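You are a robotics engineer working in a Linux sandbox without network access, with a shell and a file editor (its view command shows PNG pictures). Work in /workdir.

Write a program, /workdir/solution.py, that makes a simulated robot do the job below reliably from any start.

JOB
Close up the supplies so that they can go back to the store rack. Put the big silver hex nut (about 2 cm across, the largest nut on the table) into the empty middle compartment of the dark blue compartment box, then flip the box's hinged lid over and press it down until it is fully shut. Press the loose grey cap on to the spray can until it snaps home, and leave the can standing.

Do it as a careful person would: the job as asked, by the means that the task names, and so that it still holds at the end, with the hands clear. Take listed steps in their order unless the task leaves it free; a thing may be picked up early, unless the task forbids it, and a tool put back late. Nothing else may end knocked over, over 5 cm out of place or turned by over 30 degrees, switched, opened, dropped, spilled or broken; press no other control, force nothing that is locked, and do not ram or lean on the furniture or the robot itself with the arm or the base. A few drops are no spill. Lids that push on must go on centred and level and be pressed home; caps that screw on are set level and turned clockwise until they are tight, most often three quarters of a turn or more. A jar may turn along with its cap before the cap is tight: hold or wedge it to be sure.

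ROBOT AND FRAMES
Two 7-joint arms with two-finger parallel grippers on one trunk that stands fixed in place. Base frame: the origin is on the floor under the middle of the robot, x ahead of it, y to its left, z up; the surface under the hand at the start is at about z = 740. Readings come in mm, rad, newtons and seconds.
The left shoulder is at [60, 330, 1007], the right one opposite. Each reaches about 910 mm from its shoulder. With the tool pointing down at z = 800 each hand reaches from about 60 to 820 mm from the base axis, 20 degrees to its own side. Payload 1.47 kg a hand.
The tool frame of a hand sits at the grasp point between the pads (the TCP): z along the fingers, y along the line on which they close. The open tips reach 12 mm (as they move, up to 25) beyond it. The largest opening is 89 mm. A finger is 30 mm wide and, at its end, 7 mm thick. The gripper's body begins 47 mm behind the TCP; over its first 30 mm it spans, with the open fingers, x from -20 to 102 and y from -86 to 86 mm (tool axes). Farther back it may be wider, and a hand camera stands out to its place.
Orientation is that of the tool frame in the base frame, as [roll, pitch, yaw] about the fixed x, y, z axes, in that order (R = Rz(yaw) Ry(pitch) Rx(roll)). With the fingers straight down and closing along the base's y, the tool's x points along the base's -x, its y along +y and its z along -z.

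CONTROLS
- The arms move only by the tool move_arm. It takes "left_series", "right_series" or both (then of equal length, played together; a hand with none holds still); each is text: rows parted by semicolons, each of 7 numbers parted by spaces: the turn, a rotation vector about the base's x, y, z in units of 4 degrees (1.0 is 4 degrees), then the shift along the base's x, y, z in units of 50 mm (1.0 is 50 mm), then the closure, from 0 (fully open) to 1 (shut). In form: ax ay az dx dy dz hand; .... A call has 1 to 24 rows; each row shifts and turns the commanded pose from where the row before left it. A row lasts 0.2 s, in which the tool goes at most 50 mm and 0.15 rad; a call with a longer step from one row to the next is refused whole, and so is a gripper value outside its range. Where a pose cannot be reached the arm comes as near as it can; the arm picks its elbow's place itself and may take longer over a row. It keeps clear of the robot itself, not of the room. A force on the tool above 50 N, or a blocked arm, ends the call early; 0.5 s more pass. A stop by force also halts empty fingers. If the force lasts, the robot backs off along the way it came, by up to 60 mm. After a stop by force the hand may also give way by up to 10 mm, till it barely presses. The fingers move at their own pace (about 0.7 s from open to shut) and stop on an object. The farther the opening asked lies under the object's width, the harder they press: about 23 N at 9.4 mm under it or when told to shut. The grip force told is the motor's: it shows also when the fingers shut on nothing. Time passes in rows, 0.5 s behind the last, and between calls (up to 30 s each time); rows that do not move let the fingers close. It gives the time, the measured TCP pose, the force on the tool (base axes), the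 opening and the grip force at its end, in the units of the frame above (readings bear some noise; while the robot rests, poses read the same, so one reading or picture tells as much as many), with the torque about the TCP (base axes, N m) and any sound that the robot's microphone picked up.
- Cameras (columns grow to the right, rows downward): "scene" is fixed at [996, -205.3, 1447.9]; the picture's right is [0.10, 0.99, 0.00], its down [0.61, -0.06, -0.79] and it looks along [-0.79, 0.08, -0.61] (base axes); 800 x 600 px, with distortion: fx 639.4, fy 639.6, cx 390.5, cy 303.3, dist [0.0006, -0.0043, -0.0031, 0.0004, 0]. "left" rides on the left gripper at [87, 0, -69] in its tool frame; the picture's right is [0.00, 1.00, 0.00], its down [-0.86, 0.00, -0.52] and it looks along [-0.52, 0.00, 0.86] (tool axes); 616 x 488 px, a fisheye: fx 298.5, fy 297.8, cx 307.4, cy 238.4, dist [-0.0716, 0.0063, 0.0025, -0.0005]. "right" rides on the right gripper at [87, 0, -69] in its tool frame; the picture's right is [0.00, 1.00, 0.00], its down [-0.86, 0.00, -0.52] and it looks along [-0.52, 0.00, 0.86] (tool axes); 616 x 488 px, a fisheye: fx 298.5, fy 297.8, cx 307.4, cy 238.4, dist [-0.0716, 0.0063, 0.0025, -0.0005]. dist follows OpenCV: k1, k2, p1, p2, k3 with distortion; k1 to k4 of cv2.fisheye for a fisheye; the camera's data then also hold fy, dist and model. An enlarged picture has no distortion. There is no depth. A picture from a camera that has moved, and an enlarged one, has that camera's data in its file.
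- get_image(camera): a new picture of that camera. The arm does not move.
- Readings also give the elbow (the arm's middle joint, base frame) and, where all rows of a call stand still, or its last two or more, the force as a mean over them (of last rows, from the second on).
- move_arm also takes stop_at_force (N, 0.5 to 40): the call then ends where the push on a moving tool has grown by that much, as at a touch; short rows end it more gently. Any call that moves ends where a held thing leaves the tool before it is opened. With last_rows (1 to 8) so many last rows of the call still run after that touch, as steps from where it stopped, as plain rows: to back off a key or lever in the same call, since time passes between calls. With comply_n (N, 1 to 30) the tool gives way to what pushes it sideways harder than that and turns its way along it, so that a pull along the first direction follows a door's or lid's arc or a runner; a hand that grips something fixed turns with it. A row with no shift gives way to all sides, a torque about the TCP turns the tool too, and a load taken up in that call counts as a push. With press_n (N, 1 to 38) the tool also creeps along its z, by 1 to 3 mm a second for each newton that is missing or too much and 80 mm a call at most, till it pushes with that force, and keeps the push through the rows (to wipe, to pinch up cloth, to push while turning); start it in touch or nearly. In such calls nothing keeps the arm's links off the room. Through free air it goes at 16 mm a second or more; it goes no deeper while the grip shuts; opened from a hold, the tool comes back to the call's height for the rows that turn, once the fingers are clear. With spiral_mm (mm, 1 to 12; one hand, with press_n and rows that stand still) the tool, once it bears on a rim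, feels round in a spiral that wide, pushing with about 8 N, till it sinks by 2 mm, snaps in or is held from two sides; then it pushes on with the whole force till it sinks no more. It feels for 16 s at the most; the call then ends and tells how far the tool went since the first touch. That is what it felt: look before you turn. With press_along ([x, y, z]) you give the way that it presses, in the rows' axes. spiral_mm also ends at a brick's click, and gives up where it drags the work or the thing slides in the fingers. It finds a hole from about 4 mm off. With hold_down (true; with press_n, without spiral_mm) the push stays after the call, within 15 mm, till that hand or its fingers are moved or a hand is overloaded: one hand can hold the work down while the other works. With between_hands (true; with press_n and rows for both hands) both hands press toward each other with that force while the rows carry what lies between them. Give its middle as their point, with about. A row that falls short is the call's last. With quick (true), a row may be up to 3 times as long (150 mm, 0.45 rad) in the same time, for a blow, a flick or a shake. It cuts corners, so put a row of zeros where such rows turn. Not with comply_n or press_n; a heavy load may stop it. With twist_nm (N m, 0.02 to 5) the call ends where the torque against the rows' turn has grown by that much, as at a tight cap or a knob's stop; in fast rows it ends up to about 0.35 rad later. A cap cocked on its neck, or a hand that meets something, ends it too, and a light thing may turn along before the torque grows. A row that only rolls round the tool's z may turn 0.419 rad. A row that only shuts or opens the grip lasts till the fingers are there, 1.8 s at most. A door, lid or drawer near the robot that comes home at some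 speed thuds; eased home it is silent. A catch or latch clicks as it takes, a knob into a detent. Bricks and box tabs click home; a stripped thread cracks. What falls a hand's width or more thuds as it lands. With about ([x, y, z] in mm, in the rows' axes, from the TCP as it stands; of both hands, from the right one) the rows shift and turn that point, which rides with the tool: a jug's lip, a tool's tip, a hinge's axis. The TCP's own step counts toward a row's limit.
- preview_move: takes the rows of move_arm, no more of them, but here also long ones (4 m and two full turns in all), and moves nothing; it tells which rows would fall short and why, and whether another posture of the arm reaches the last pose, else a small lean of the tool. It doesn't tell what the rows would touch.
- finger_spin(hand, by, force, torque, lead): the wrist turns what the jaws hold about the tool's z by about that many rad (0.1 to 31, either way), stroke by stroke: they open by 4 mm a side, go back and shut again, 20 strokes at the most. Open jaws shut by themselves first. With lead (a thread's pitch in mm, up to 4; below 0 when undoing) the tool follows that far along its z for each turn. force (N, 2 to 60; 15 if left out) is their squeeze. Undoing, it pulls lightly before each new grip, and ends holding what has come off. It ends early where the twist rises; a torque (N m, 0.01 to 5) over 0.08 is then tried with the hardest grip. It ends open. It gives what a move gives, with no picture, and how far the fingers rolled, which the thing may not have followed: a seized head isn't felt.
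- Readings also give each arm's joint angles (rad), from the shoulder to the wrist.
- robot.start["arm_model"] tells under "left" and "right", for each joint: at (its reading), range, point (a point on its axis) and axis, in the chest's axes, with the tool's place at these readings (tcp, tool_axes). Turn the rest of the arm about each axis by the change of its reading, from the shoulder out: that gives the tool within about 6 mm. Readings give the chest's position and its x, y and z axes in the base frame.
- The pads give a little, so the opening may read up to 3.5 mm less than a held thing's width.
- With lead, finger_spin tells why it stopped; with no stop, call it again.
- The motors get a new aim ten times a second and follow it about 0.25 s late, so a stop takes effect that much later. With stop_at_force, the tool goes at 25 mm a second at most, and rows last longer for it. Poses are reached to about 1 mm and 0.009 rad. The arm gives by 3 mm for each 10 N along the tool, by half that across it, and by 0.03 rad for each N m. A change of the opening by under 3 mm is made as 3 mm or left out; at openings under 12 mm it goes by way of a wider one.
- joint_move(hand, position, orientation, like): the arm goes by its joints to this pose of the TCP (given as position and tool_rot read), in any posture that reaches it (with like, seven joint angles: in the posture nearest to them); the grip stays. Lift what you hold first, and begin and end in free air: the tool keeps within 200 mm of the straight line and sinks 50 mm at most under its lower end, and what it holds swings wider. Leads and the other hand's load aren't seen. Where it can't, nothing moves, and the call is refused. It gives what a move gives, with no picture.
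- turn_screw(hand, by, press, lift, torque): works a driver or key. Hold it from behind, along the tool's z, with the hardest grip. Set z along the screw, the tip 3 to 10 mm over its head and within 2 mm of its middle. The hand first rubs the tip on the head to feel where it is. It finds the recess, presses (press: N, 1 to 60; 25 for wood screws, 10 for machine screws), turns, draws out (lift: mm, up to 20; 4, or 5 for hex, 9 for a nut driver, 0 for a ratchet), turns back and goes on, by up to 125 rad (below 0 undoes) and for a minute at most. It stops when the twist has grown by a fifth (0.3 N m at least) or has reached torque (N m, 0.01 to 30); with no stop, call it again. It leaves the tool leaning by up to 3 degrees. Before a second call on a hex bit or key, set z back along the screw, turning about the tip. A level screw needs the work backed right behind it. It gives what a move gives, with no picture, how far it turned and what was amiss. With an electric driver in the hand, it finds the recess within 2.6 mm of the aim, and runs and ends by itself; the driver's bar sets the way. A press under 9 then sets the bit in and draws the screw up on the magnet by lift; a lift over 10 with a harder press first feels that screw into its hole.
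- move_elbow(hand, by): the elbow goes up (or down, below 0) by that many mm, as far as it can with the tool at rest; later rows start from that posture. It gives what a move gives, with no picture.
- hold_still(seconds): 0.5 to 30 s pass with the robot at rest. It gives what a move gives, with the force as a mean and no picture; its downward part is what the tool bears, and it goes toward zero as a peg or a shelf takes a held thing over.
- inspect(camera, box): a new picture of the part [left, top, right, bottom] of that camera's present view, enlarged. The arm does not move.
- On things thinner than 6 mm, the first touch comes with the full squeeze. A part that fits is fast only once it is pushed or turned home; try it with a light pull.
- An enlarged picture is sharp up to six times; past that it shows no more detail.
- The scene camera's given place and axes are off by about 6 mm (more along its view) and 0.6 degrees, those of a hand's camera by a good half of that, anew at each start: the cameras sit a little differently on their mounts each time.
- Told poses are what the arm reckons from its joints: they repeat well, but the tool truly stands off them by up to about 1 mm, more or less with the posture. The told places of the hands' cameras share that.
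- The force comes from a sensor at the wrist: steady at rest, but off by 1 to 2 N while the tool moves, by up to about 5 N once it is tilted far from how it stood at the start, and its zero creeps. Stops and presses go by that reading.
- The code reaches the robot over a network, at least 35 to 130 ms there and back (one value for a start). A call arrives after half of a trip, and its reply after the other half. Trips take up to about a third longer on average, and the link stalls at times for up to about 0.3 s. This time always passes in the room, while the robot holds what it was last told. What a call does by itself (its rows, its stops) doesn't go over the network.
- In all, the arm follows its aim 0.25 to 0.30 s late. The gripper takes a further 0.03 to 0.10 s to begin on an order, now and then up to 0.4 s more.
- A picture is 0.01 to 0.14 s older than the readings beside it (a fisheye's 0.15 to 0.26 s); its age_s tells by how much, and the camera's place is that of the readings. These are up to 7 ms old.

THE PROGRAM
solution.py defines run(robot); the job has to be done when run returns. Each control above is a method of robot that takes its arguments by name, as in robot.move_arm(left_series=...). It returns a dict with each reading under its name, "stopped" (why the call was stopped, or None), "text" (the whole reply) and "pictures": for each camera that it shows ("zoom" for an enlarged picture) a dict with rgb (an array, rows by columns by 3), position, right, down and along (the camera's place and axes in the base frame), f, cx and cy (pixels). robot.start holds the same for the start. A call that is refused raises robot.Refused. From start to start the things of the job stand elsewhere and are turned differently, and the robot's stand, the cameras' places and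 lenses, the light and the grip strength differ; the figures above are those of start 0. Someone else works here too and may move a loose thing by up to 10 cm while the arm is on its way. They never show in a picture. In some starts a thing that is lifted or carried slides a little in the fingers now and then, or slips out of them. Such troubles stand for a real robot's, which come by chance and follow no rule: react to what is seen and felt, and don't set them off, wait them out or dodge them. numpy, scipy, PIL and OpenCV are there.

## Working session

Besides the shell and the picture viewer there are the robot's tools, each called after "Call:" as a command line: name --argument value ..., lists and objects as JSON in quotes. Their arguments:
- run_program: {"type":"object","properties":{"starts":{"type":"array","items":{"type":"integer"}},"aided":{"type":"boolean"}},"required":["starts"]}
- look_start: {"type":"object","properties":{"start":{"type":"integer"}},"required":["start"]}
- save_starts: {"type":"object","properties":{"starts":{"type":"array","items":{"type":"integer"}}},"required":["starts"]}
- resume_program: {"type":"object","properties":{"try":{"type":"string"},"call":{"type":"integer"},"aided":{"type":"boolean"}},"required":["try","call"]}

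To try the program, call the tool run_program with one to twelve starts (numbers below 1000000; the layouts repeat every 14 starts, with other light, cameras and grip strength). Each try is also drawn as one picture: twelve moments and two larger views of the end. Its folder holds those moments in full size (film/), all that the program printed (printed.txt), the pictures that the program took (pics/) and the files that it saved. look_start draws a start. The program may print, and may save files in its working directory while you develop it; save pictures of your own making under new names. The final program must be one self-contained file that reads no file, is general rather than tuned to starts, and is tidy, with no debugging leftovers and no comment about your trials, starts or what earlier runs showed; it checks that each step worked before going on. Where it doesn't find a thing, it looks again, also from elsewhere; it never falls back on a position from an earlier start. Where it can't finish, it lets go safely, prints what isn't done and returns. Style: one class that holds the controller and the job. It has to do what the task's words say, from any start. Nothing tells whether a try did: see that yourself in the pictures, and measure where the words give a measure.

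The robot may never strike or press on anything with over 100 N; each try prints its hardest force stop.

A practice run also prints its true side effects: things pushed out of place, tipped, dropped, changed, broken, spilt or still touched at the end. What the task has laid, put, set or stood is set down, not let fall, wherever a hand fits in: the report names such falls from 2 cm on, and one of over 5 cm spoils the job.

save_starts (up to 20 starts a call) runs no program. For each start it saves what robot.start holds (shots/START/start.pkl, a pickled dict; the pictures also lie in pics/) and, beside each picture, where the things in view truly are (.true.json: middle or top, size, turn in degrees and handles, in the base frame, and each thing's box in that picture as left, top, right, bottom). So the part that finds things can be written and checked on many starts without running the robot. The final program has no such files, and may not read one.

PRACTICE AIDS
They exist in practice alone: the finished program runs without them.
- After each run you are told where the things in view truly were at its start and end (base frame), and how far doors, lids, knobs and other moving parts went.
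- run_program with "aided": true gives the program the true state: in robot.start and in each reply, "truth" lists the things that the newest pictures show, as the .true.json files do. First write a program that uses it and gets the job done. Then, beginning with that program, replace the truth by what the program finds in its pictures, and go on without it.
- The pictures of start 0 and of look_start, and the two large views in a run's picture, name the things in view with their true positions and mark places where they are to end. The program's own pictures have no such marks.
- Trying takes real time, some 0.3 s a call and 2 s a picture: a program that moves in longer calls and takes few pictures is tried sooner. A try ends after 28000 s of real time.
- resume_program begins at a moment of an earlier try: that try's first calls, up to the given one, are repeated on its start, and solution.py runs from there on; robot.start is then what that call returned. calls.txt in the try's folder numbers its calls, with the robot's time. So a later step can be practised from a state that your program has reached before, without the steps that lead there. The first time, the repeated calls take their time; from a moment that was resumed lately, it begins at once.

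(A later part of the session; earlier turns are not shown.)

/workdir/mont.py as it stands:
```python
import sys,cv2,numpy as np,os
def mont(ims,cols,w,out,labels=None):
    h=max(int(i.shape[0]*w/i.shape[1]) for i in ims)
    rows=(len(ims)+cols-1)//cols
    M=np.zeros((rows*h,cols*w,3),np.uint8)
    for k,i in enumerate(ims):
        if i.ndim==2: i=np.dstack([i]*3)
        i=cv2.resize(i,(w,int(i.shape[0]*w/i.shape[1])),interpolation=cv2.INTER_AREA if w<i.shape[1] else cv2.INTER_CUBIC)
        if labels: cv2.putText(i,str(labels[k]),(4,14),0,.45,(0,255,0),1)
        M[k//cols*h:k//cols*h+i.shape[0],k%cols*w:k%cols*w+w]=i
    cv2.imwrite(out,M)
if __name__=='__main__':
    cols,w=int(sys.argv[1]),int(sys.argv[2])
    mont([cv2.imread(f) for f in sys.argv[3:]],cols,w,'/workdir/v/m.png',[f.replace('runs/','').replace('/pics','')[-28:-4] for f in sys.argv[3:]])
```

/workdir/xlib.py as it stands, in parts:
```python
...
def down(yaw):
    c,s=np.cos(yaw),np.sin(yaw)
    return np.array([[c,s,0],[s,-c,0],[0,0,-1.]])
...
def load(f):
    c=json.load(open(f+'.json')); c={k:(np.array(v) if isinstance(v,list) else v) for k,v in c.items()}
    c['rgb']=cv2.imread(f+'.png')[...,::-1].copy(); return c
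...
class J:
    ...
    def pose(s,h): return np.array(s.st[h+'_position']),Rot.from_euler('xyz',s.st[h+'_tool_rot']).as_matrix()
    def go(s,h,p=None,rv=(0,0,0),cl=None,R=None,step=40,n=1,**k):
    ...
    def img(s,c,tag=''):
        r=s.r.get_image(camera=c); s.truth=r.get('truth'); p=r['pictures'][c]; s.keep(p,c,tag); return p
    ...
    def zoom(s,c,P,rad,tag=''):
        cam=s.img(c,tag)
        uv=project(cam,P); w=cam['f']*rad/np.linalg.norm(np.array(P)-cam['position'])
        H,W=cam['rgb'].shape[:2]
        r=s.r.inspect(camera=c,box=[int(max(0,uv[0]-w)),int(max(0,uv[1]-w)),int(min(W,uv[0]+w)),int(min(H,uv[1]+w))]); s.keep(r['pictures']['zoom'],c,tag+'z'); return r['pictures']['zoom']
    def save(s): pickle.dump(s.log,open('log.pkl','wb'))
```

View /workdir/v/m.png

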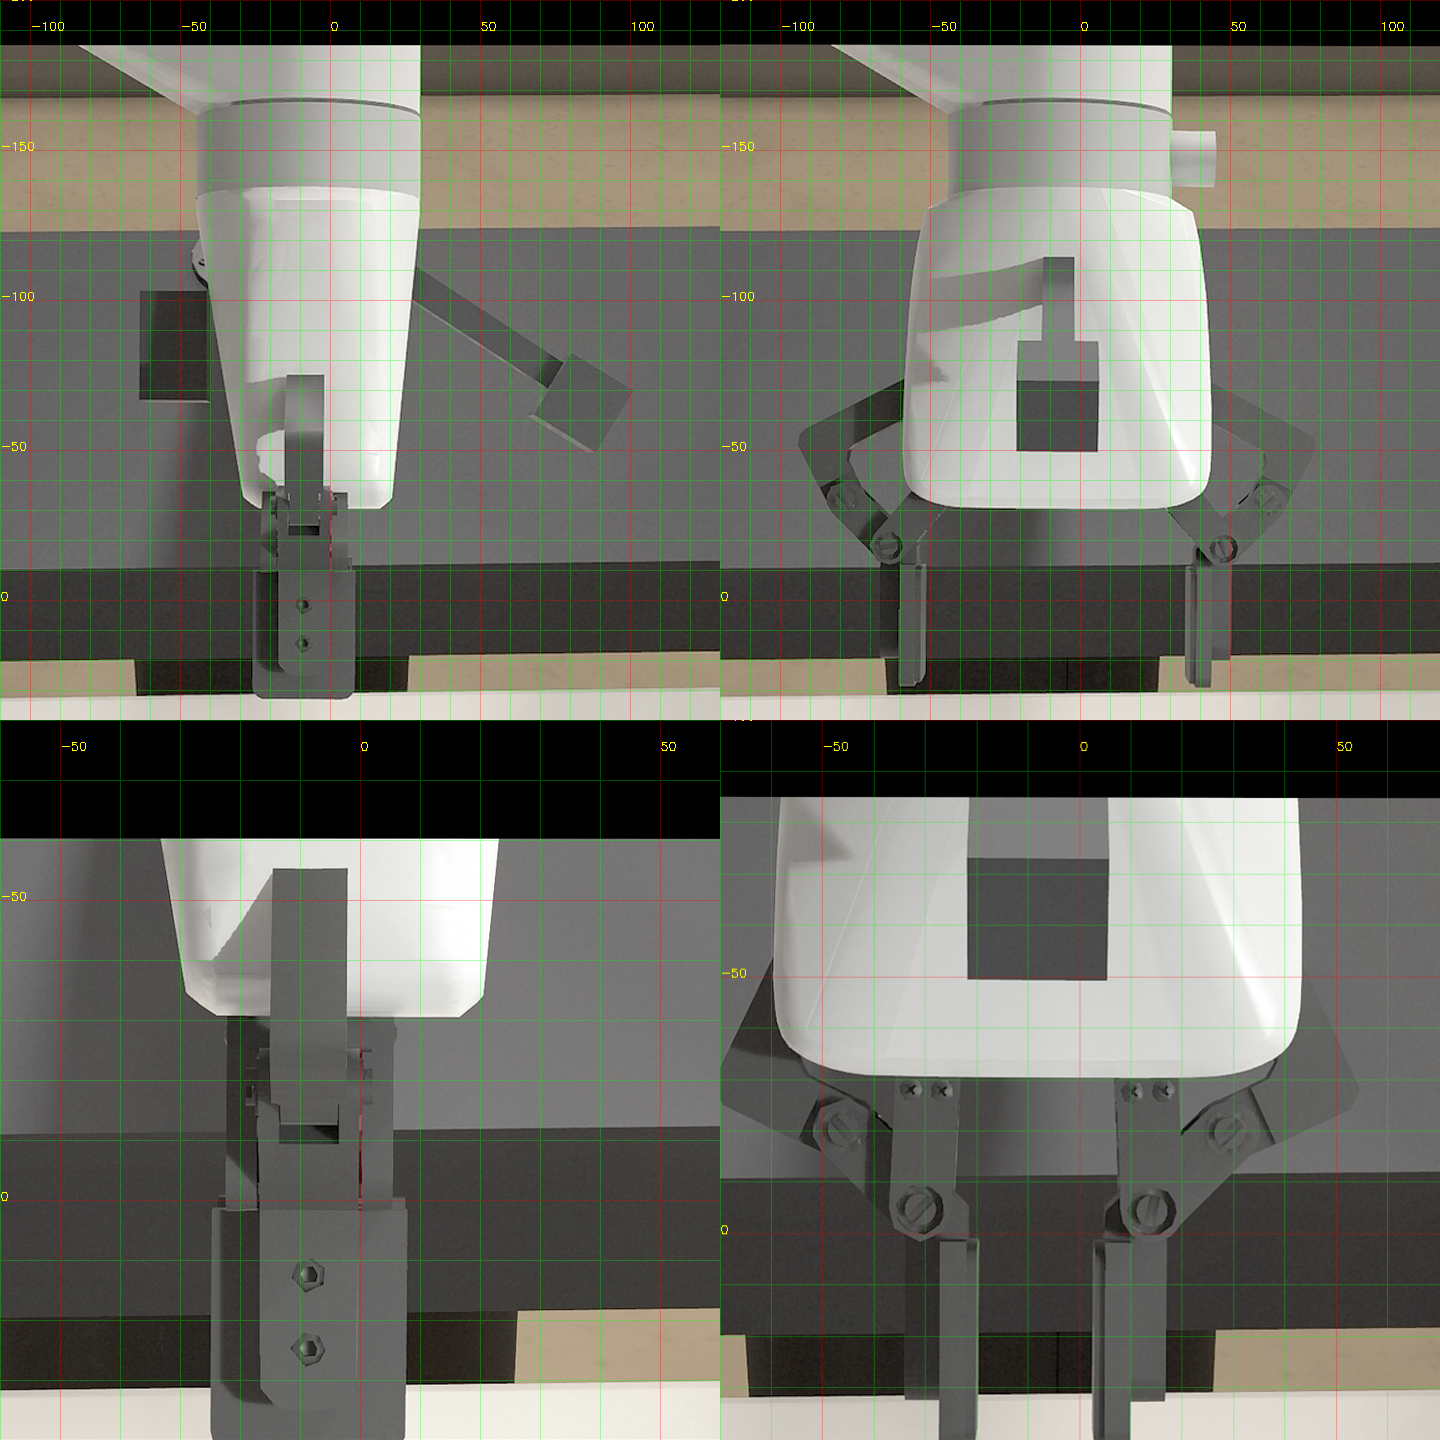

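View /workdir/v/m2.png

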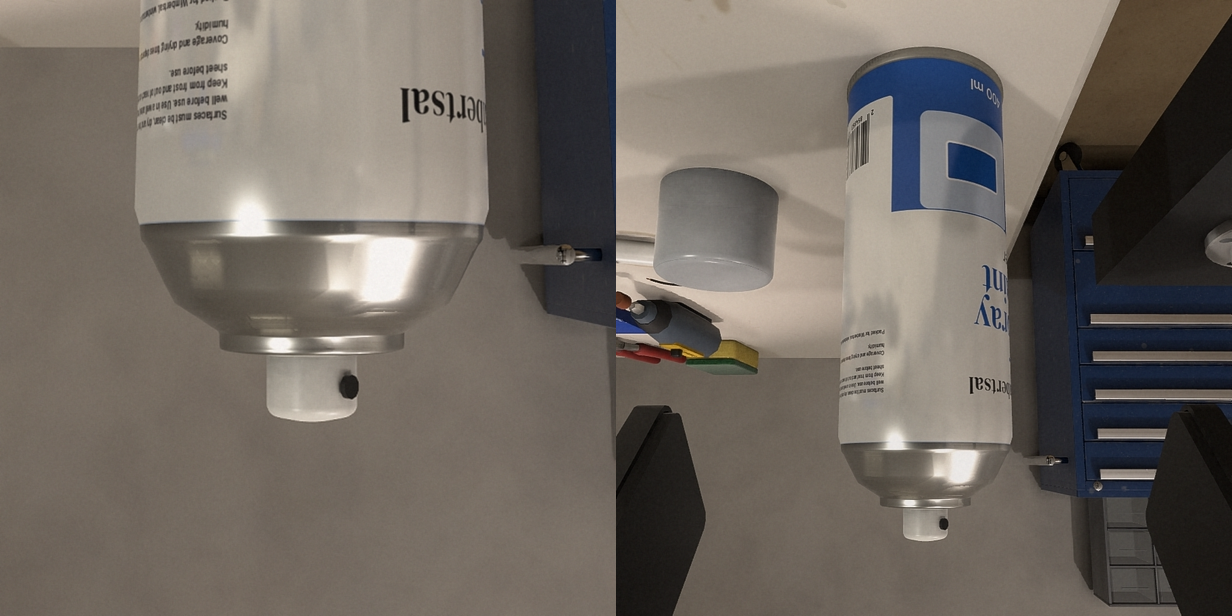

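```bash
cd /workdir && cat xlib.py - > solution.py <<'EOF'
def run(robot):
    j=J(robot)
    def T(n,key='centre'):
        for c in ['scene','left','right']:
            j.img(c,'t')
            for t in j.truth:
                if t['name']==n and key in t:
                    print('TRUTH',{k:v for k,v in t.items() if k in('name','centre','yaw','tilt','now','foot_top_z')});return t
    cl=lambda g:1-g/89
    nut=T('nut');n=np.array(nut['centre']);h='right'
    j.go('left',[330,330,1100],rv=(0,0,np.pi/2))
    yaw=np.radians(nut['yaw']%60+60)
    j.go(h,n+[0,0,220],rv=(0,0,yaw-np.pi),cl=cl(40))
    j.go(h,n+[0,0,80]); j.zoom(h,n,30,'nut')
    n=np.array(T('nut')['centre'])
    j.go(h,[n[0],n[1],780]); j.zoom(h,n,30,'nut')
    j.go(h,[n[0],n[1],755],stop_at_force=4,step=3)
    j.go(h,[n[0],n[1],767])
    j.go(h,cl=1); T('nut')
    j.go(h,[n[0],n[1],920]); j.zoom(h,[n[0],n[1],897],30,'held'); T('nut')
    b=T('parts organiser');by=np.radians(b['yaw']);B=np.array([*b['centre'][:2],740.])
    u=np.array([np.cos(by),np.sin(by),0]);v=np.array([-u[1],u[0],0]);z=np.array([0,0,1.])
    R=Rot.from_rotvec(-u*np.radians(8)).as_matrix()@down(by+np.pi)
    j.go(h,B+v*15+z*190,R=R); j.zoom(h,B,100,'box')
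    j.go(h,B+v*15+z*60); j.zoom(h,B,60,'box')
    j.go(h,B+v*15+z*20,stop_at_force=3,step=3); T('nut')
    j.go(h,j.pose(h)[0]+z*1)
    j.go(h,cl=cl(23)); T('nut')
    j.go(h,B+v*15+z*190); j.zoom(h,B,60,'nutin'); T('nut');T('parts organiser')
    j.go(h,B-v*80+z*190,cl=1,R=down(by+np.pi/2))
    H=B-v*49+z*28
    def arc(a,r=80,o=3):
        a=np.radians(a);return H+r*(v*np.cos(a)+z*np.sin(a))+o*(-v*np.sin(a)+z*np.cos(a))-v*14+z*24.5
    j.go(h,arc(104))
    for a in [95,85,75,60,45,30,15,8]:
        j.go(h,arc(a),step=5); T('organiser lid')
    j.zoom(h,B,100,'ajar')
    j.go(h,arc(8,98)); 
    j.go(h,arc(-4,98),stop_at_force=2,step=2);T('organiser lid')
    for f in (4,8,14,24):
        j.go(h,press_n=f,n=8);T('organiser lid')
    j.go(h,B+z*190); j.zoom(h,B,100,'shut');T('parts organiser')
    j.go(h,[300,-450,1100])
    h='left'
    j.go(h,[430,280,1000],R=down(-np.pi/2))
    c=np.array(T('lid')['centre']);k=np.array(T('spray can')['centre'])
    j.zoom(h,c,50,'cap')
    j.go(h,c+z*220,R=down(np.radians(40)))
    j.go(h,c+z*20)
    j.go(h,cl=1);T('lid')
    j.go(h,c+z*220);T('lid'); j.zoom(h,c+z*200,45,'capheld')
    j.go(h,[k[0],k[1],975]);T('lid');j.zoom(h,[k[0],k[1],900],60,'over')
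    j.go(h,[k[0],k[1],900],stop_at_force=2,step=3);T('lid')
    for f in (4,8,14,20,28,36):
        j.go(h,press_n=f,n=8);T('lid')
    j.go(h,j.pose(h)[0]+z*2)
    j.go(h,cl=0)
    j.go(h,j.pose(h)[0]+z*100);T('lid');j.zoom(h,[k[0],k[1],900],60,'done')
    j.save()
EOF
```

```text
(no output)
```

Call:
run_program --starts '[1]' --aided true

```text
start 1: the program crashed; ended at 16 s after 21 calls; force stops 0; side effects: nut is still touched; picture: runs/004_start1/film.png
truly, at the start (base frame, mm): nut middle [491.0, -86.0, 744.0], turned -124.0 degrees; parts organiser top [307.0, -351.0, 743.0], turned -60.0 degrees; organiser lid middle [264.0, -376.0, 818.0], turned to 90.8 degrees (shut 0.0, open 92.0); spray can middle [313.0, 182.0, 829.0], turned -50.0 degrees; terminal block middle [305.0, -285.0, 750.0], turned -25.0 degrees; terminal block middle [319.0, -300.0, 748.0], turned -81.0 degrees; terminal block middle [276.0, -297.0, 750.0], turned -47.0 degrees; terminal block middle [271.0, -323.0, 750.0], turned -57.0 degrees; terminal block middle [249.0, -315.0, 750.0], turned -76.0 degrees; parts organiser middle [307.0, -351.0, 753.0], turned -60.0 degrees; terminal block middle [356.0, -371.0, 750.0], turned -42.0 degrees; terminal block middle [327.0, -390.0, 750.0], turned -79.0 degrees; terminal block middle [358.0, -393.0, 748.0], turned -64.0 degrees; terminal block middle [300.0, -404.0, 750.0], turned -56.0 degrees; terminal block middle [326.0, -412.0, 750.0], turned -70.0 degrees
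truly, at the end (base frame, mm): nut middle [491.0, -86.0, 897.0], turned -124.0 degrees; parts organiser top [307.0, -351.0, 743.0], turned -60.0 degrees; organiser lid middle [264.0, -376.0, 818.0], turned to 90.8 degrees (shut 0.0, open 92.0); spray can middle [313.0, 182.0, 829.0], turned -50.0 degrees; hook-and-loop roll middle [624.0, -90.0, 747.0], turned -90.0 degrees; glue gun trigger middle [618.0, -168.0, 755.0], slid to -0.0 (shut 0.0, open 8.0); cordless glue gun middle [614.0, -169.0, 754.0], turned -129.0 degrees; mandrel card middle [684.0, -108.0, 742.0], turned -89.0 degrees; cutting bit card middle [700.0, -61.0, 743.0], turned -89.0 degrees; zip bag middle [704.0, 2.0, 742.0], its own corners [[661.0, 23.0, 740.0], [663.0, -21.0, 740.0], [748.0, -17.0, 740.0], [746.0, 26.0, 740.0]], 100% lying open; machine screw middle [691.0, 60.0, 744.0], turned 20.0 degrees; plastic offcut middle [538.0, -329.0, 746.0], turned 151.0 degrees; machine screw middle [689.0, 74.0, 744.0], turned 19.0 degrees; terminal block middle [305.0, -285.0, 750.0], turned -25.0 degrees; machine screw middle [701.0, 88.0, 744.0], turned -37.0 degrees; terminal block middle [319.0, -300.0, 748.0], turned -81.0 degrees
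truly, parts that move: organiser lid turns from 0 (shut) to 92 (open) degrees: 90.8 at the start, 90.8 to 90.8 on the way, 90.8 at the end; sanding drum turns from 0 (shut) to 360 (open) degrees: 0 at the start, 0 to 0 on the way, 0 at the end; glue gun trigger slides from 0 (shut) to 8 (open) mm: -0 at the start, -0 to -0 on the way, -0 at the end
gles: [0.942, 0.311, -0.44, 2.122, 0.19, 0.745, -1.642]
TRUTH {'name': 'nut', 'centre': [491.0, -86.0, 744.0], 'yaw': -124.0, 'tilt': 0, 'foot_top_z': [740.0, 748.0]}
GO right [491. -86. 780.] {} | time: 8.8 | position: [491.3, -85.9, 779.9] | tool_rot: [3.14, 0.002, 2.023] | wrist_force: [0.2, -0.1, 0.3] | wrist_torque: [0.02, 0.03, 0.0] | finger_gap: 40.0 | finger_force: 0.0 | joint angles: [0.902, 0.408, -0.389, 2.136, 0.253, 0.639, -1.686]
GO right [491. -86. 755.] {'stop_at_force': 4} | time: 11.3 | position: [491.6, -85.3, 763.8] | tool_rot: [3.14, 0.002, 2.025] | wrist_force: [0.1, -0.4, 0.6] | wrist_torque: [0.01, 0.04, 0.01] | finger_gap: 40.0 | finger_force: 0.5 | joint angles: [0.883, 0.447, -0.367, 2.135, 0.274, 0.604, -1.702] | stopped in row 8 (right hand): the force on the tool changed by as much as was asked; the commanded pose now lies on the row's line, as far along as the tool got
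GO right [491. -86. 767.] {} | time: 12.2 | position: [490.6, -86.5, 767.1] | tool_rot: [3.14, 0.002, 2.023] | wrist_force: [0.0, -0.1, -0.1] | wrist_torque: [0.02, 0.01, -0.01] | finger_gap: 40.0 | finger_force: 0.0 | joint angles: [0.887, 0.435, -0.37, 2.142, 0.269, 0.606, -1.698]
GO right [490.6 -86.5 767.1] {} | time: 13.5 | position: [490.6, -86.5, 767.0] | tool_rot: [3.14, 0.002, 2.023] | wrist_force: [0.0, 0.0, -0.1] | mean force: [0.05, -0.05, -0.07] | wrist_torque: [0.01, 0.0, -0.01] | finger_gap: 16.0 | finger_force: 27.9 | joint angles: [0.887, 0.435, -0.37, 2.142, 0.269, 0.606, -1.698]
TRUTH {'name': 'nut', 'centre': [491.0, -86.0, 744.0], 'yaw': -124.0, 'tilt': 0, 'foot_top_z': [740.0, 748.0]}
GO right [491. -86. 920.] {} | time: 15.1 | position: [490.6, -85.5, 919.7] | tool_rot: [3.141, 0.002, 2.025] | wrist_force: [0.0, -0.2, -0.1] | wrist_torque: [0.04, 0.0, 0.0] | finger_gap: 16.0 | finger_force: 28.0 | joint angles: [0.92, 0.143, -0.419, 2.023, 0.068, 0.988, -1.557]
TRUTH {'name': 'nut', 'centre': [491.0, -86.0, 897.0], 'yaw': -124.0, 'tilt': 0, 'foot_top_z': [893.0, 901.0]}
Traceback (most recent call last):
  File "solution.py", line 82, in run
    b=T('parts organiser');by=np.radians(b['yaw']);B=np.array([*b['centre'][:2],740.])
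                                         ~^^^^^^^
TypeError: 'NoneType' object is not subscriptable
```

```bash
cd /workdir && python3 - <<'EOF'
s=open('solution.py').read()
s=s.replace("b=T('parts organiser');by","by").replace("    cl=lambda g","    b=T('parts organiser');k=np.array(T('spray can')['centre'])\n    cl=lambda g").replace("c=np.array(T('lid')['centre']);k=np.array(T('spray can')['centre'])","c=np.array((T('lid') or {'centre':[430,280,766.]})['centre']);T('spray can')")
open('solution.py','w').write(s)
EOF
```

```text
(no output)
```

Call:
run_program --starts '[1]' --aided true

```text
start 1: the program ran to its end; ended at 102 s after 110 calls; force stops 0; side effects: none; picture: runs/005_start1/film.png
truly, at the start (base frame, mm): nut middle [491.0, -86.0, 744.0], turned -124.0 degrees; parts organiser top [307.0, -351.0, 743.0], turned -60.0 degrees; organiser lid middle [264.0, -376.0, 818.0], turned to 90.8 degrees (shut 0.0, open 92.0); spray can middle [313.0, 182.0, 829.0], turned -50.0 degrees; terminal block middle [305.0, -285.0, 750.0], turned -25.0 degrees; terminal block middle [319.0, -300.0, 748.0], turned -81.0 degrees; terminal block middle [276.0, -297.0, 750.0], turned -47.0 degrees; terminal block middle [271.0, -323.0, 750.0], turned -57.0 degrees; terminal block middle [249.0, -315.0, 750.0], turned -76.0 degrees; parts organiser middle [307.0, -351.0, 753.0], turned -60.0 degrees; terminal block middle [356.0, -371.0, 750.0], turned -42.0 degrees; terminal block middle [327.0, -390.0, 750.0], turned -79.0 degrees; terminal block middle [358.0, -393.0, 748.0], turned -64.0 degrees; terminal block middle [300.0, -404.0, 750.0], turned -56.0 degrees; terminal block middle [326.0, -412.0, 750.0], turned -70.0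 degrees
truly, at the end (base frame, mm): parts organiser top [310.0, -351.0, 743.0], turned -60.0 degrees; organiser lid middle [311.0, -351.0, 768.0], turned to -0.0 degrees (shut 0.0, open 92.0); spray can middle [315.0, 178.0, 829.0], turned -44.0 degrees; lid middle [315.0, 178.0, 914.0], turned -84.0 degrees; parts organiser middle [310.0, -351.0, 753.0], turned -60.0 degrees; marker pen middle [550.0, 345.0, 749.0], turned -20.0 degrees; wire offcut middle [598.0, 280.0, 741.0], turned 128.0 degrees; wire offcut middle [537.0, -469.0, 741.0], turned -8.0 degrees; machine screw middle [678.0, 135.0, 744.0], turned -78.0 degrees; machine screw middle [681.0, 173.0, 744.0], turned 158.0 degrees; plastic offcut middle [538.0, -329.0, 746.0], turned 151.0 degrees; wire offcut middle [562.0, -500.0, 741.0], turned -32.0 degrees; wire offcut middle [534.0, -583.0, 741.0], turned 78.0 degrees
truly, parts that move: organiser lid turns from 0 (shut) to 92 (open) degrees: 90.8 at the start, -0 to 90.8 on the way, -0 at the end; sanding drum turns from 0 (shut) to 360 (open) degrees: 0 at the start, 0 to 0 on the way, 0 at the end; glue gun trigger slides from 0 (shut) to 8 (open) mm: -0 at the start, -0 to -0 on the way, -0 at the end; rotary tool switch slides from 0 (shut) to 8 (open) mm: 0 at the start, 0 to 0 on the way, 0 at the end; tape lock slides from 0 (shut) to 6 (open) mm: 0 at the start, 0 to 0 on the way, 0 at the end
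656, 0.279, 1.1, 0.988] | heard: snap
TRUTH {'name': 'lid', 'centre': [314.0, 181.0, 913.0], 'yaw': -90.0, 'tilt': 0, 'foot_top_z': [887.0, 939.0]}
GO left [313.9 181.1 933.4] {'press_n': 20} | time: 91.8 | position: [314.5, 180.4, 930.0] | tool_rot: [-3.141, -0.006, 0.702] | wrist_force: [-3.8, 2.8, 17.8] | mean force: [-3.9, 2.36, 17.46] | wrist_torque: [0.06, 0.08, -0.03] | finger_gap: 65.6 | finger_force: 27.9 | joint angles: [0.063, -0.637, 0.436, 2.665, 0.283, 1.08, 0.988]
TRUTH {'name': 'lid', 'centre': [315.0, 180.0, 913.0], 'yaw': -89.0, 'tilt': 1, 'foot_top_z': [887.0, 939.0]}
GO left [314.5 180.4 930. ] {'press_n': 28} | time: 94.2 | position: [316.1, 179.6, 913.4] | tool_rot: [3.135, -0.005, 0.702] | wrist_force: [-2.1, 1.5, 18.5] | mean force: [-3.55, 1.3, 18.95] | wrist_torque: [0.02, 0.08, -0.04] | finger_gap: 64.6 | finger_force: 26.6 | joint angles: [0.065, -0.609, 0.45, 2.7, 0.293, 1.016, 0.986]
TRUTH {'name': 'lid', 'centre': [314.0, 178.0, 913.0], 'yaw': -84.0, 'tilt': 0, 'foot_top_z': [887.0, 939.0]}
GO left [316.1 179.6 913.4] {'press_n': 36} | time: 96.7 | position: [317.0, 179.3, 905.6] | tool_rot: [3.14, -0.006, 0.701] | wrist_force: [-8.7, 3.4, 35.5] | mean force: [-6.7, 2.87, 30.91] | wrist_torque: [0.15, 0.35, 0.02] | finger_gap: 64.6 | finger_force: 26.4 | joint angles: [0.059, -0.586, 0.459, 2.707, 0.293, 0.99, 0.99]
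TRUTH {'name': 'lid', 'centre': [315.0, 178.0, 913.0], 'yaw': -84.0, 'tilt': 0, 'foot_top_z': [887.0, 939.0]}
GO left [317.  179.3 907.6] {} | time: 97.7 | position: [316.7, 179.3, 905.6] | tool_rot: [-3.138, -0.01, 0.702] | wrist_force: [-5.7, 2.3, 31.3] | wrist_torque: [0.43, 0.52, 0.02] | finger_gap: 64.6 | finger_force: 26.4 | joint angles: [0.059, -0.586, 0.464, 2.705, 0.288, 0.991, 0.997] | heard: pop
GO left [316.7 179.3 905.6] {} | time: 99.9 | position: [316.9, 179.3, 907.1] | tool_rot: [-3.138, -0.01, 0.702] | wrist_force: [-0.1, 0.2, -0.1] | mean force: [-0.4, 0.36, 0.01] | wrist_torque: [-0.03, -0.01, 0.0] | finger_gap: 89.0 | finger_force: 0.0 | joint angles: [0.061, -0.592, 0.463, 2.704, 0.288, 0.997, 0.995]
GO left [ 316.9  179.3 1007.1] {} | time: 101.2 | position: [312.7, 182.5, 989.8] | tool_rot: [3.14, 0.0, 0.702] | wrist_force: [-0.4, 0.0, -0.2] | wrist_torque: [0.02, -0.05, -0.01] | finger_gap: 89.0 | finger_force: 0.1 | joint angles: [0.058, -0.695, 0.379, 2.531, 0.251, 1.278, 0.983]
TRUTH {'name': 'lid', 'centre': [315.0, 178.0, 914.0], 'yaw': -84.0, 'tilt': 0, 'foot_top_z': [888.0, 940.0]}
```

```bash
cd /workdir && tail -n +14 runs/005_start1/printed.txt | sed -E 's/\| (tool_rot|wrist_torque|joint angles|mean force): \[[^]]*\] //g; s/finger_//g; s/wrist_//;s/the commanded pose.*got//' | cut -c1-250 | head -68; cat > t.py <<'EOF'
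from xlib import *
from mont import mont
L=pickle.load(open('runs/005_start1/log.pkl','rb'))
L=[l for l in L if l['tag'].endswith('z')]
mont([l['rgb'][...,::-1] for l in L],4,400,'v/m.png',[l['tag'] for l in L])
EOF
python3 t.py
```

```text
TRUTH {'name': 'nut', 'centre': [492.0, -87.0, 897.0], 'yaw': -123.0, 'tilt': 0, 'foot_top_z': [893.0, 901.0]}
GO right [ 320.  -343.5  930. ] {} | time: 18.6 | position: [320.9, -343.1, 930.5] | force: [-0.2, -0.3, -0.1] | gap: 16.3 | force: 27.6 | joint angles: [0.63, -0.71, -0.55, 2.649, -0.407, 1.292, -1.73]
GO right [ 320.  -343.5  800. ] {} | time: 20.3 | position: [319.9, -343.9, 800.2] | force: [-0.2, -0.5, -0.1] | gap: 16.3 | force: 28.5 | joint angles: [0.66, -0.372, -0.742, 2.85, -0.478, 0.754, -1.742]
GO right [ 320.  -343.5  760. ] {'stop_at_force': 3} | time: 23.6 | position: [319.9, -343.5, 771.4] | force: [-0.2, -0.4, -0.2] | gap: 16.3 | force: 28.3 | stopped in row 12 (right hand): the force on the tool changed by as much as was asked; 
TRUTH {'name': 'nut', 'centre': [318.0, -346.0, 749.0], 'yaw': -119.0, 'tilt': 7, 'foot_top_z': [744.0, 754.0]}
GO right [ 319.9 -343.5  772.4] {} | time: 25.4 | position: [319.2, -344.3, 772.6] | force: [-0.1, -0.4, -0.1] | gap: 16.3 | force: 28.2 | joint angles: [0.696, -0.237, -0.789, 2.871, -0.443, 0.604, -1.775]
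GO right [ 319.2 -344.3  772.6] {} | time: 26.4 | position: [319.2, -344.3, 772.6] | force: [-0.1, -0.4, -0.2] | gap: 22.4 | force: 0.0 | joint angles: [0.696, -0.237, -0.789, 2.871, -0.443, 0.606, -1.775]
TRUTH {'name': 'nut', 'centre': [317.0, -347.0, 748.0], 'yaw': -121.0, 'tilt': 0, 'foot_top_z': [744.0, 752.0]}
GO right [ 320.  -343.5  930. ] {} | time: 28.0 | position: [320.1, -342.8, 929.8] | force: [0.1, -0.6, 0.0] | gap: 22.4 | force: 0.1 | joint angles: [0.609, -0.709, -0.534, 2.656, -0.398, 1.283, -1.738]
TRUTH {'name': 'nut', 'centre': [317.0, -347.0, 748.0], 'yaw': -121.0, 'tilt': 0, 'foot_top_z': [744.0, 752.0]}
TRUTH {'name': 'parts organiser', 'centre': [307.0, -351.0, 753.0], 'yaw': -60.0, 'tilt': 0, 'foot_top_z': [740.0, 766.0]}
GO right [ 237.7 -391.   930. ] {} | time: 31.6 | position: [237.1, -390.9, 930.0] | force: [-0.2, -0.2, 0.0] | gap: 0.0 | force: 22.8 | joint angles: [-0.007, -1.15, -0.274, 2.918, -0.253, 1.368, -0.59]
GO right [ 233.2 -393.6  869.4] {} | time: 32.7 | position: [233.6, -394.1, 870.0] | force: [0.0, 0.0, 0.0] | gap: 0.0 | force: 22.8 | joint angles: [-0.065, -1.115, -0.347, 3.074, -0.332, 1.183, -0.613]
GO right [ 243.8 -387.5  871.9] {} | time: 34.0 | position: [243.4, -387.2, 871.1] | force: [0.0, -0.3, 0.1] | gap: 0.0 | force: 23.0 | joint angles: [-0.026, -1.065, -0.326, 3.058, -0.311, 1.147, -0.579]
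TRUTH {'name': 'organiser lid', 'centre': [264.0, -376.0, 818.0], 'now': 90.8}
GO right [ 255.9 -380.5  872.5] {} | time: 35.4 | position: [255.8, -381.0, 873.3] | force: [-0.2, -0.5, -0.4] | gap: 0.0 | force: 22.7 | joint angles: [0.014, -0.993, -0.311, 3.028, -0.288, 1.105, -0.548]
TRUTH {'name': 'organiser lid', 'centre': [268.0, -374.0, 818.0], 'now': 86.1}
GO right [ 267.9 -373.6  870.6] {} | time: 36.8 | position: [267.7, -373.5, 869.6] | force: [0.0, -0.3, 0.0] | gap: 0.0 | force: 22.6 | joint angles: [0.051, -0.916, -0.3, 3.011, -0.271, 1.045, -0.518]
TRUTH {'name': 'organiser lid', 'centre': [275.0, -370.0, 816.0], 'now': 75.8}
GO right [ 284.8 -363.8  863.3] {} | time: 38.6 | position: [285.2, -363.9, 863.3] | force: [0.0, -0.3, -0.1] | gap: 0.0 | force: 22.7 | joint angles: [0.096, -0.803, -0.288, 2.983, -0.248, 0.958, -0.483]
TRUTH {'name': 'organiser lid', 'centre': [286.0, -364.0, 811.0], 'now': 60.8}
GO right [ 299.6 -355.3  851.2] {} | time: 40.4 | position: [299.0, -355.7, 851.5] | force: [0.0, -0.4, 0.1] | gap: 0.0 | force: 22.6 | joint angles: [0.131, -0.693, -0.283, 2.969, -0.234, 0.864, -0.457]
TRUTH {'name': 'organiser lid', 'centre': [295.0, -359.0, 804.0], 'now': 46.5}
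GO right [ 311.1 -348.6  835.1] {} | time: 42.2 | position: [311.6, -348.7, 835.2] | force: [-0.1, -0.3, 0.1] | gap: 0.0 | force: 22.4 | joint angles: [0.161, -0.576, -0.284, 2.958, -0.22, 0.756, -0.44]
TRUTH {'name': 'organiser lid', 'centre': [302.0, -355.0, 794.0], 'now': 31.3}
GO right [ 318.7 -344.3  816.1] {} | time: 44.1 | position: [318.1, -344.3, 815.5] | force: [-0.1, -0.2, 0.2] | gap: 0.0 | force: 23.2 | joint angles: [0.182, -0.468, -0.291, 2.96, -0.211, 0.646, -0.433]
TRUTH {'name': 'organiser lid', 'centre': [306.0, -352.0, 782.0], 'now': 16.3}
GO right [ 320.7 -343.1  806.6] {} | time: 45.3 | position: [321.3, -342.8, 807.0] | force: [-0.1, -0.1, 0.0] | gap: 0.0 | force: 22.4 | joint angles: [0.19, -0.417, -0.295, 2.96, -0.206, 0.597, -0.431]
TRUTH {'name': 'organiser lid', 'centre': [307.0, -351.0, 776.0], 'now': 9.8}
GO right [ 336.1 -334.2  809.1] {} | time: 46.6 | position: [335.8, -333.6, 808.9] | force: [0.1, -0.6, -0.2] | gap: 0.0 | force: 22.3 | joint angles: [0.227, -0.363, -0.281, 2.911, -0.173, 0.59, -0.415]
GO right [ 337.3 -333.5  788.7] {'stop_at_force': 2} | time: 49.5 | position: [336.7, -334.1, 792.7] | force: [0.1, -0.4, 0.2] | gap: 0.0 | force: 22.3 | heard: thud | stopped in row 11 (right hand): the force on the tool changed by as much as was as
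TRUTH {'name': 'organiser lid', 'centre': [308.0, -351.0, 768.0], 'now': -0.0}
GO right [ 336.7 -334.1  792.7] {'press_n': 4} | time: 51.9 | position: [337.1, -334.1, 792.6] | force: [-2.1, -0.5, 5.8] | gap: 0.0 | force: 22.3 | joint angles: [0.234, -0.288, -0.291, 2.92, -0.162, 0.508, -0.426]
TRUTH {'name': 'organiser lid', 'centre': [309.0, -351.0, 768.0], 'now': -0.0}
GO right [ 337.1 -334.1  792.6] {'press_n': 8} | time: 54.4 | position: [337.3, -333.9, 792.7] | force: [-1.4, -0.3, 7.1] | gap: 0.0 | force: 22.0 | joint angles: [0.234, -0.288, -0.291, 2.92, -0.164, 0.504, -0.424]
TRUTH {'name': 'organiser lid', 'centre': [309.0, -351.0, 768.0], 'now': -0.0}
GO right [ 337.3 -333.9  792.7] {'press_n': 14} | time: 56.8 | position: [337.7, -333.8, 792.6] | force: [-3.9, -0.6, 13.5] | gap: 0.0 | force: 21.8 | joint angles: [0.234, -0.286, -0.293, 2.918, -0.162, 0.503, -0.426]
TRUTH {'name': 'organiser lid', 'centre': [309.0, -351.0, 768.0], 'now': -0.0}
GO right [ 337.7 -333.8  792.6] {'press_n': 24} | time: 59.2 | position: [339.2, -333.8, 792.2] | force: [-5.9, -0.3, 25.2] | gap: 0.0 | force: 21.7 | joint angles: [0.236, -0.281, -0.293, 2.916, -0.161, 0.496, -0.428]
TRUTH {'name': 'organiser lid', 'centre': [311.0, -351.0, 768.0], 'now': -0.0}
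GO right [ 307. -351.  930.] {} | time: 60.8 | position: [304.2, -350.7, 919.2] | force: [-0.1, -0.3, 0.1] | gap: 0.0 | force: 22.5 | joint angles: [0.157, -0.812, -0.23, 2.824, -0.182, 1.124, -0.447]
TRUTH {'name': 'parts organiser', 'centre': [310.0, -351.0, 753.0], 'yaw': -60.0, 'tilt': 0, 'foot_top_z': [740.0, 766.0]}
GO right [ 300. -450. 1100.] {} | time: 63.1 | position: [299.8, -451.1, 1100.8] | force: [0.1, -0.3, 0.0] | gap: 0.0 | force: 23.3 | joint angles: [0.098, -0.761, -0.346, 2.243, -0.232, 1.632, -0.693]
GO left [ 430.  280. 1000.] {} | time: 64.6 | position: [430.1, 280.3, 999.2] | force: [-0.2, 0.0, -0.1] | gap: 89.0 | force: 0.0 | joint angles: [0.216, -0.342, -0.073, 2.29, -0.028, 1.197, -1.417]
TRUTH {'name': 'lid', 'centre': [430.0, 280.0, 766.0], 'yaw': -90.0, 'tilt': 0, 'foot_top_z': [740.0, 791.0]}
TRUTH {'name': 'spray can', 'centre': [313.0, 182.0, 829.0], 'yaw': -50.0, 'tilt': 0, 'foot_top_z': [740.0, 919.0]}
GO left [430. 280. 986.] {} | time: 69.2 | position: [430.1, 280.2, 986.4] | force: [-0.3, 0.3, 0.3] | gap: 89.0 | force: 0.0 | joint angles: [-0.108, -0.344, 0.218, 2.321, 0.077, 1.159, 0.775]
GO left [430. 280. 786.] {} | time: 71.2 | position: [429.5, 280.0, 786.1] | force: [0.1, 0.1, 0.0] | gap: 89.0 | force: 0.1 | joint angles: [-0.117, 0.047, 0.25, 2.597, -0.031, 0.499, 0.864]
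GO left [429.5 280.  786.1] {} | time: 73.0 | position: [429.5, 280.0, 786.1] | force: [-0.2, 0.1, -0.5] | gap: 65.6 | force: 27.8 | joint angles: [-0.117, 0.047, 0.248, 2.597, -0.033, 0.501, 0.864]
TRUTH {'name': 'lid', 'centre': [430.0, 280.0, 766.0], 'yaw': -90.0, 'tilt': 0, 'foot_top_z': [740.0, 791.0]}
GO left [430. 280. 986.] {} | time: 74.8 | position: [430.2, 280.2, 986.3] | force: [0.0, 0.1, -0.3] | gap: 65.6 | force: 27.6 | joint angles: [-0.103, -0.342, 0.213, 2.321, 0.073, 1.159, 0.773]
TRUTH {'name': 'lid', 'centre': [430.0, 281.0, 966.0], 'yaw': -90.0, 'tilt': 0, 'foot_top_z': [940.0, 992.0]}
GO left [313. 182. 975.] {} | time: 77.1 | position: [312.7, 181.4, 974.4] | force: [0.0, 0.2, -0.2] | gap: 65.6 | force: 28.0 | joint angles: [0.054, -0.682, 0.4, 2.564, 0.26, 1.236, 0.986]
TRUTH {'name': 'lid', 'centre': [313.0, 182.0, 954.0], 'yaw': -90.0, 'tilt': 0, 'foot_top_z': [928.0, 980.0]}
GO left [313. 182. 900.] {'stop_at_force': 2} | time: 82.2 | position: [313.3, 181.5, 934.4] | force: [-1.1, 0.5, 0.4] | gap: 65.6 | force: 27.9 | stopped in row 1 (left hand): the force on the tool changed by as much as was asked; 
TRUTH {'name': 'lid', 'centre': [314.0, 182.0, 914.0], 'yaw': -90.0, 'tilt': 0, 'foot_top_z': [888.0, 940.0]}
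GO left [313.3 181.5 934.4] {'press_n': 4} | time: 84.6 | position: [313.5, 181.3, 934.4] | force: [-2.0, 0.9, 4.4] | gap: 65.6 | force: 28.0 | joint angles: [0.061, -0.642, 0.431, 2.655, 0.281, 1.105, 0.986]
TRUTH {'name': 'lid', 'centre': [314.0, 182.0, 914.0], 'yaw': -90.0, 'tilt': 0, 'foot_top_z': [888.0, 940.0]}
GO left [313.5 181.3 934.4] {'press_n': 8} | time: 87.0 | position: [313.6, 181.0, 934.3] | force: [-2.2, 1.8, 8.2] | gap: 65.6 | force: 28.0 | joint angles: [0.061, -0.642, 0.431, 2.655, 0.279, 1.103, 0.988]
TRUTH {'name': 'lid', 'centre': [314.0, 181.0, 914.0], 'yaw': -90.0, 'tilt': 0, 'foot_top_z': [888.0, 940.0]}
GO left [313.6 181.  934.3] {'press_n': 14} | time: 89.4 | position: [313.9, 181.1, 933.4] | force: [-3.8, 2.3, 13.7] | gap: 65.6 | force: 28.0 | heard: snap
TRUTH {'name': 'lid', 'centre': [314.0, 181.0, 913.0], 'yaw': -90.0, 'tilt': 0, 'foot_top_z': [887.0, 939.0]}
GO left [313.9 181.1 933.4] {'press_n': 20} | time: 91.8 | position: [314.5, 180.4, 930.0] | force: [-3.8, 2.8, 17.8] | gap: 65.6 | force: 27.9 | joint angles: [0.063, -0.637, 0.436, 2.665, 0.283, 1.08, 0.988]
TRUTH {'name': 'lid', 'centre': [315.0, 180.0, 913.0], 'yaw': -89.0, 'tilt': 1, 'foot_top_z': [887.0, 939.0]}
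GO left [314.5 180.4 930. ] {'press_n': 28} | time: 94.2 | position: [316.1, 179.6, 913.4] | force: [-2.1, 1.5, 18.5] | gap: 64.6 | force: 26.6 | joint angles: [0.065, -0.609, 0.45, 2.7, 0.293, 1.016, 0.986]
TRUTH {'name': 'lid', 'centre': [314.0, 178.0, 913.0], 'yaw': -84.0, 'tilt': 0, 'foot_top_z': [887.0, 939.0]}
GO left [316.1 179.6 913.4] {'press_n': 36} | time: 96.7 | position: [317.0, 179.3, 905.6] | force: [-8.7, 3.4, 35.5] | gap: 64.6 | force: 26.4 | joint angles: [0.059, -0.586, 0.459, 2.707, 0.293, 0.99, 0.99]
TRUTH {'name': 'lid', 'centre': [315.0, 178.0, 913.0], 'yaw': -84.0, 'tilt': 0, 'foot_top_z': [887.0, 939.0]}
```

View /workdir/v/m.png

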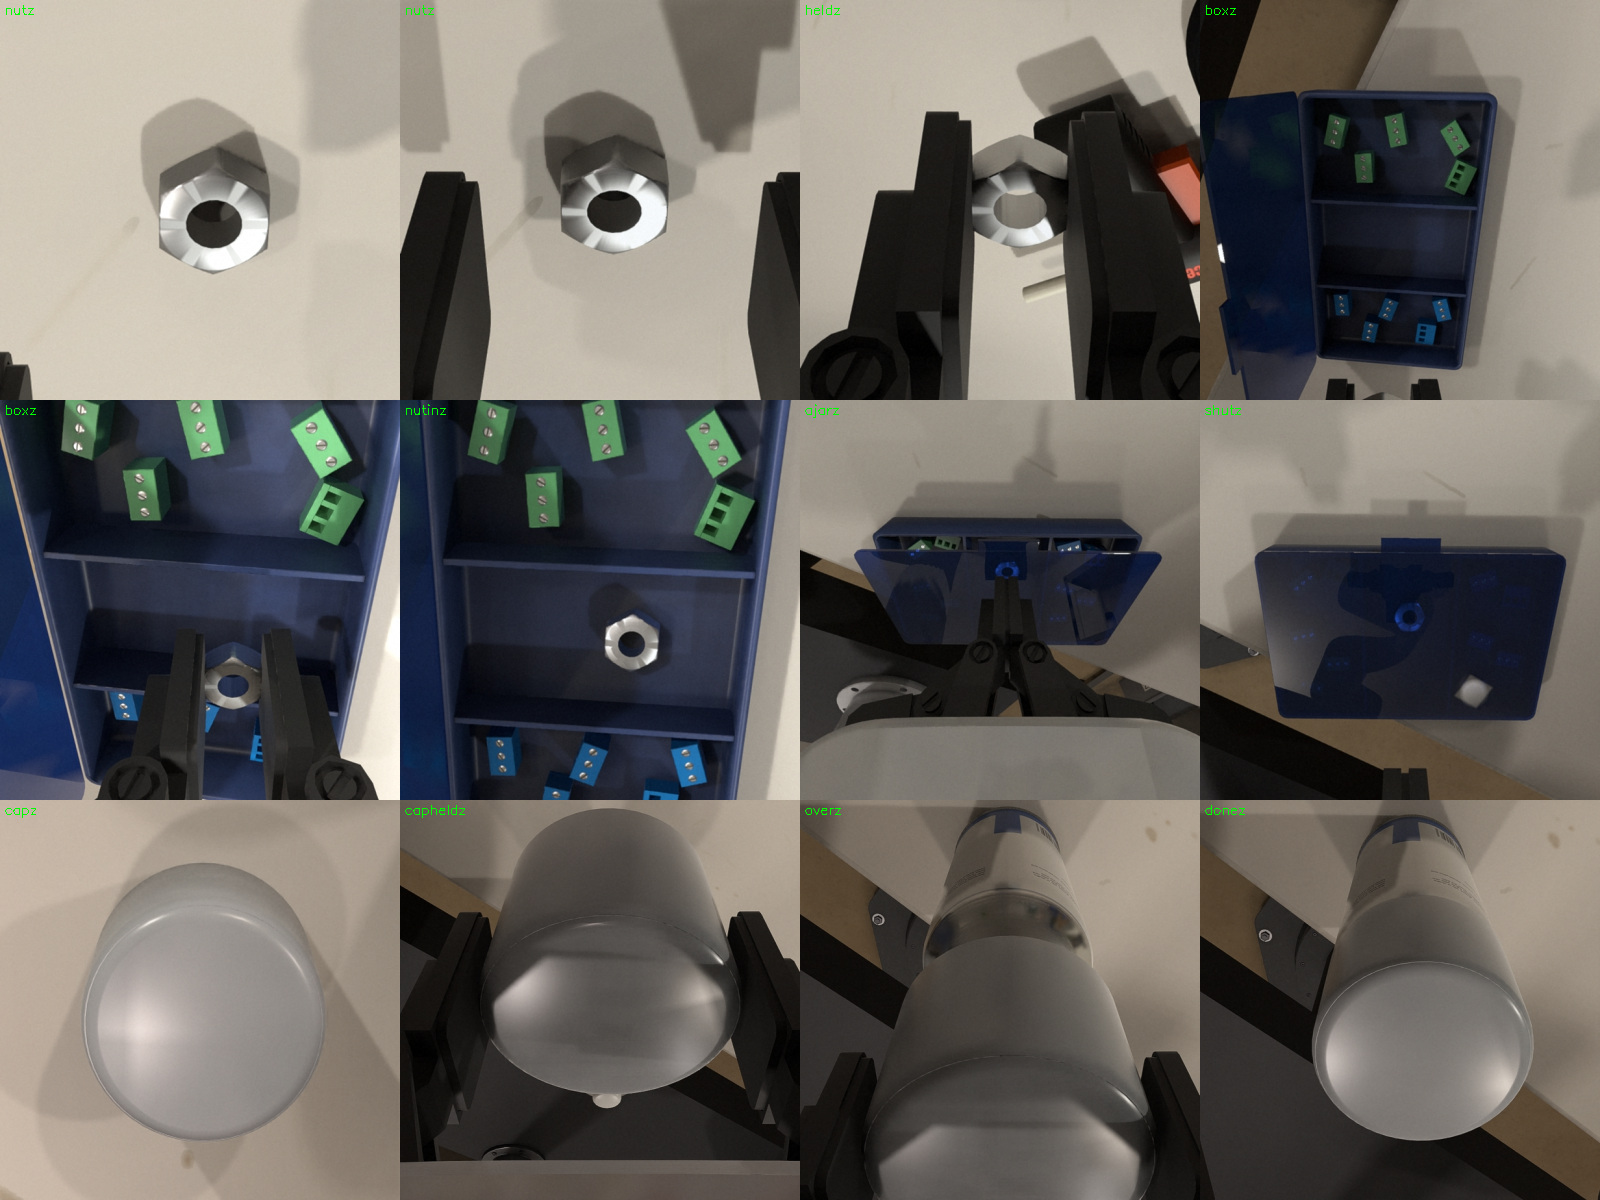

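Call:
save_starts --starts '[20,21,22,23,24,25,26,27,28,29,30,31,32,33,34,35,36,37,38,39]'

```text
shots/20: start.pkl, pics/000_scene.true.json, pics/000_right.true.json, pics/000_left.true.json
shots/21: start.pkl, pics/000_scene.true.json, pics/000_right.true.json, pics/000_left.true.json
shots/22: start.pkl, pics/000_scene.true.json, pics/000_right.true.json, pics/000_left.true.json
shots/23: start.pkl, pics/000_scene.true.json, pics/000_right.true.json, pics/000_left.true.json
shots/24: start.pkl, pics/000_scene.true.json, pics/000_right.true.json, pics/000_left.true.json
shots/25: start.pkl, pics/000_scene.true.json, pics/000_right.true.json, pics/000_left.true.json
shots/26: start.pkl, pics/000_scene.true.json, pics/000_right.true.json, pics/000_left.true.json
shots/27: start.pkl, pics/000_scene.true.json, pics/000_right.true.json, pics/000_left.true.json
shots/28: start.pkl, pics/000_scene.true.json, pics/000_right.true.json, pics/000_left.true.json
shots/29: start.pkl, pics/000_scene.true.json, pics/000_right.true.json, pics/000_left.true.json
shots/30: start.pkl, pics/000_scene.true.json, pics/000_right.true.json, pics/000_left.true.json
shots/31: start.pkl, pics/000_scene.true.json, pics/000_right.true.json, pics/000_left.true.json
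shots/32: start.pkl, pics/000_scene.true.json, pics/000_right.true.json, pics/000_left.true.json
shots/33: start.pkl, pics/000_scene.true.json, pics/000_right.true.json, pics/000_left.true.json
shots/34: start.pkl, pics/000_scene.true.json, pics/000_right.true.json, pics/000_left.true.json
shots/35: start.pkl, pics/000_scene.true.json, pics/000_right.true.json, pics/000_left.true.json
shots/36: start.pkl, pics/000_scene.true.json, pics/000_right.true.json, pics/000_left.true.json
shots/37: start.pkl, pics/000_scene.true.json, pics/000_right.true.json, pics/000_left.true.json
shots/38: start.pkl, pics/000_scene.true.json, pics/000_right.true.json, pics/000_left.true.json
shots/39: start.pkl, pics/000_scene.true.json, pics/000_right.true.json, pics/000_left.true.json
```

Call:
save_starts --starts '[40,41,42,43,44,45,46,47,48,49,50,51,52,53,54,55,56,57,58,59]'

```text
shots/40: start.pkl, pics/000_scene.true.json, pics/000_right.true.json, pics/000_left.true.json
shots/41: start.pkl, pics/000_scene.true.json, pics/000_right.true.json, pics/000_left.true.json
shots/42: start.pkl, pics/000_scene.true.json, pics/000_right.true.json, pics/000_left.true.json
shots/43: start.pkl, pics/000_scene.true.json, pics/000_right.true.json, pics/000_left.true.json
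shots/44: start.pkl, pics/000_scene.true.json, pics/000_right.true.json, pics/000_left.true.json
shots/45: start.pkl, pics/000_scene.true.json, pics/000_right.true.json, pics/000_left.true.json
shots/46: start.pkl, pics/000_scene.true.json, pics/000_right.true.json, pics/000_left.true.json
shots/47: start.pkl, pics/000_scene.true.json, pics/000_right.true.json, pics/000_left.true.json
shots/48: start.pkl, pics/000_scene.true.json, pics/000_right.true.json, pics/000_left.true.json
shots/49: start.pkl, pics/000_scene.true.json, pics/000_right.true.json, pics/000_left.true.json
shots/50: start.pkl, pics/000_scene.true.json, pics/000_right.true.json, pics/000_left.true.json
shots/51: start.pkl, pics/000_scene.true.json, pics/000_right.true.json, pics/000_left.true.json
shots/52: start.pkl, pics/000_scene.true.json, pics/000_right.true.json, pics/000_left.true.json
shots/53: start.pkl, pics/000_scene.true.json, pics/000_right.true.json, pics/000_left.true.json
shots/54: start.pkl, pics/000_scene.true.json, pics/000_right.true.json, pics/000_left.true.json
shots/55: start.pkl, pics/000_scene.true.json, pics/000_right.true.json, pics/000_left.true.json
shots/56: start.pkl, pics/000_scene.true.json, pics/000_right.true.json, pics/000_left.true.json
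shots/57: start.pkl, pics/000_scene.true.json, pics/000_right.true.json, pics/000_left.true.json
shots/58: start.pkl, pics/000_scene.true.json, pics/000_right.true.json, pics/000_left.true.json
shots/59: start.pkl, pics/000_scene.true.json, pics/000_right.true.json, pics/000_left.true.json
```

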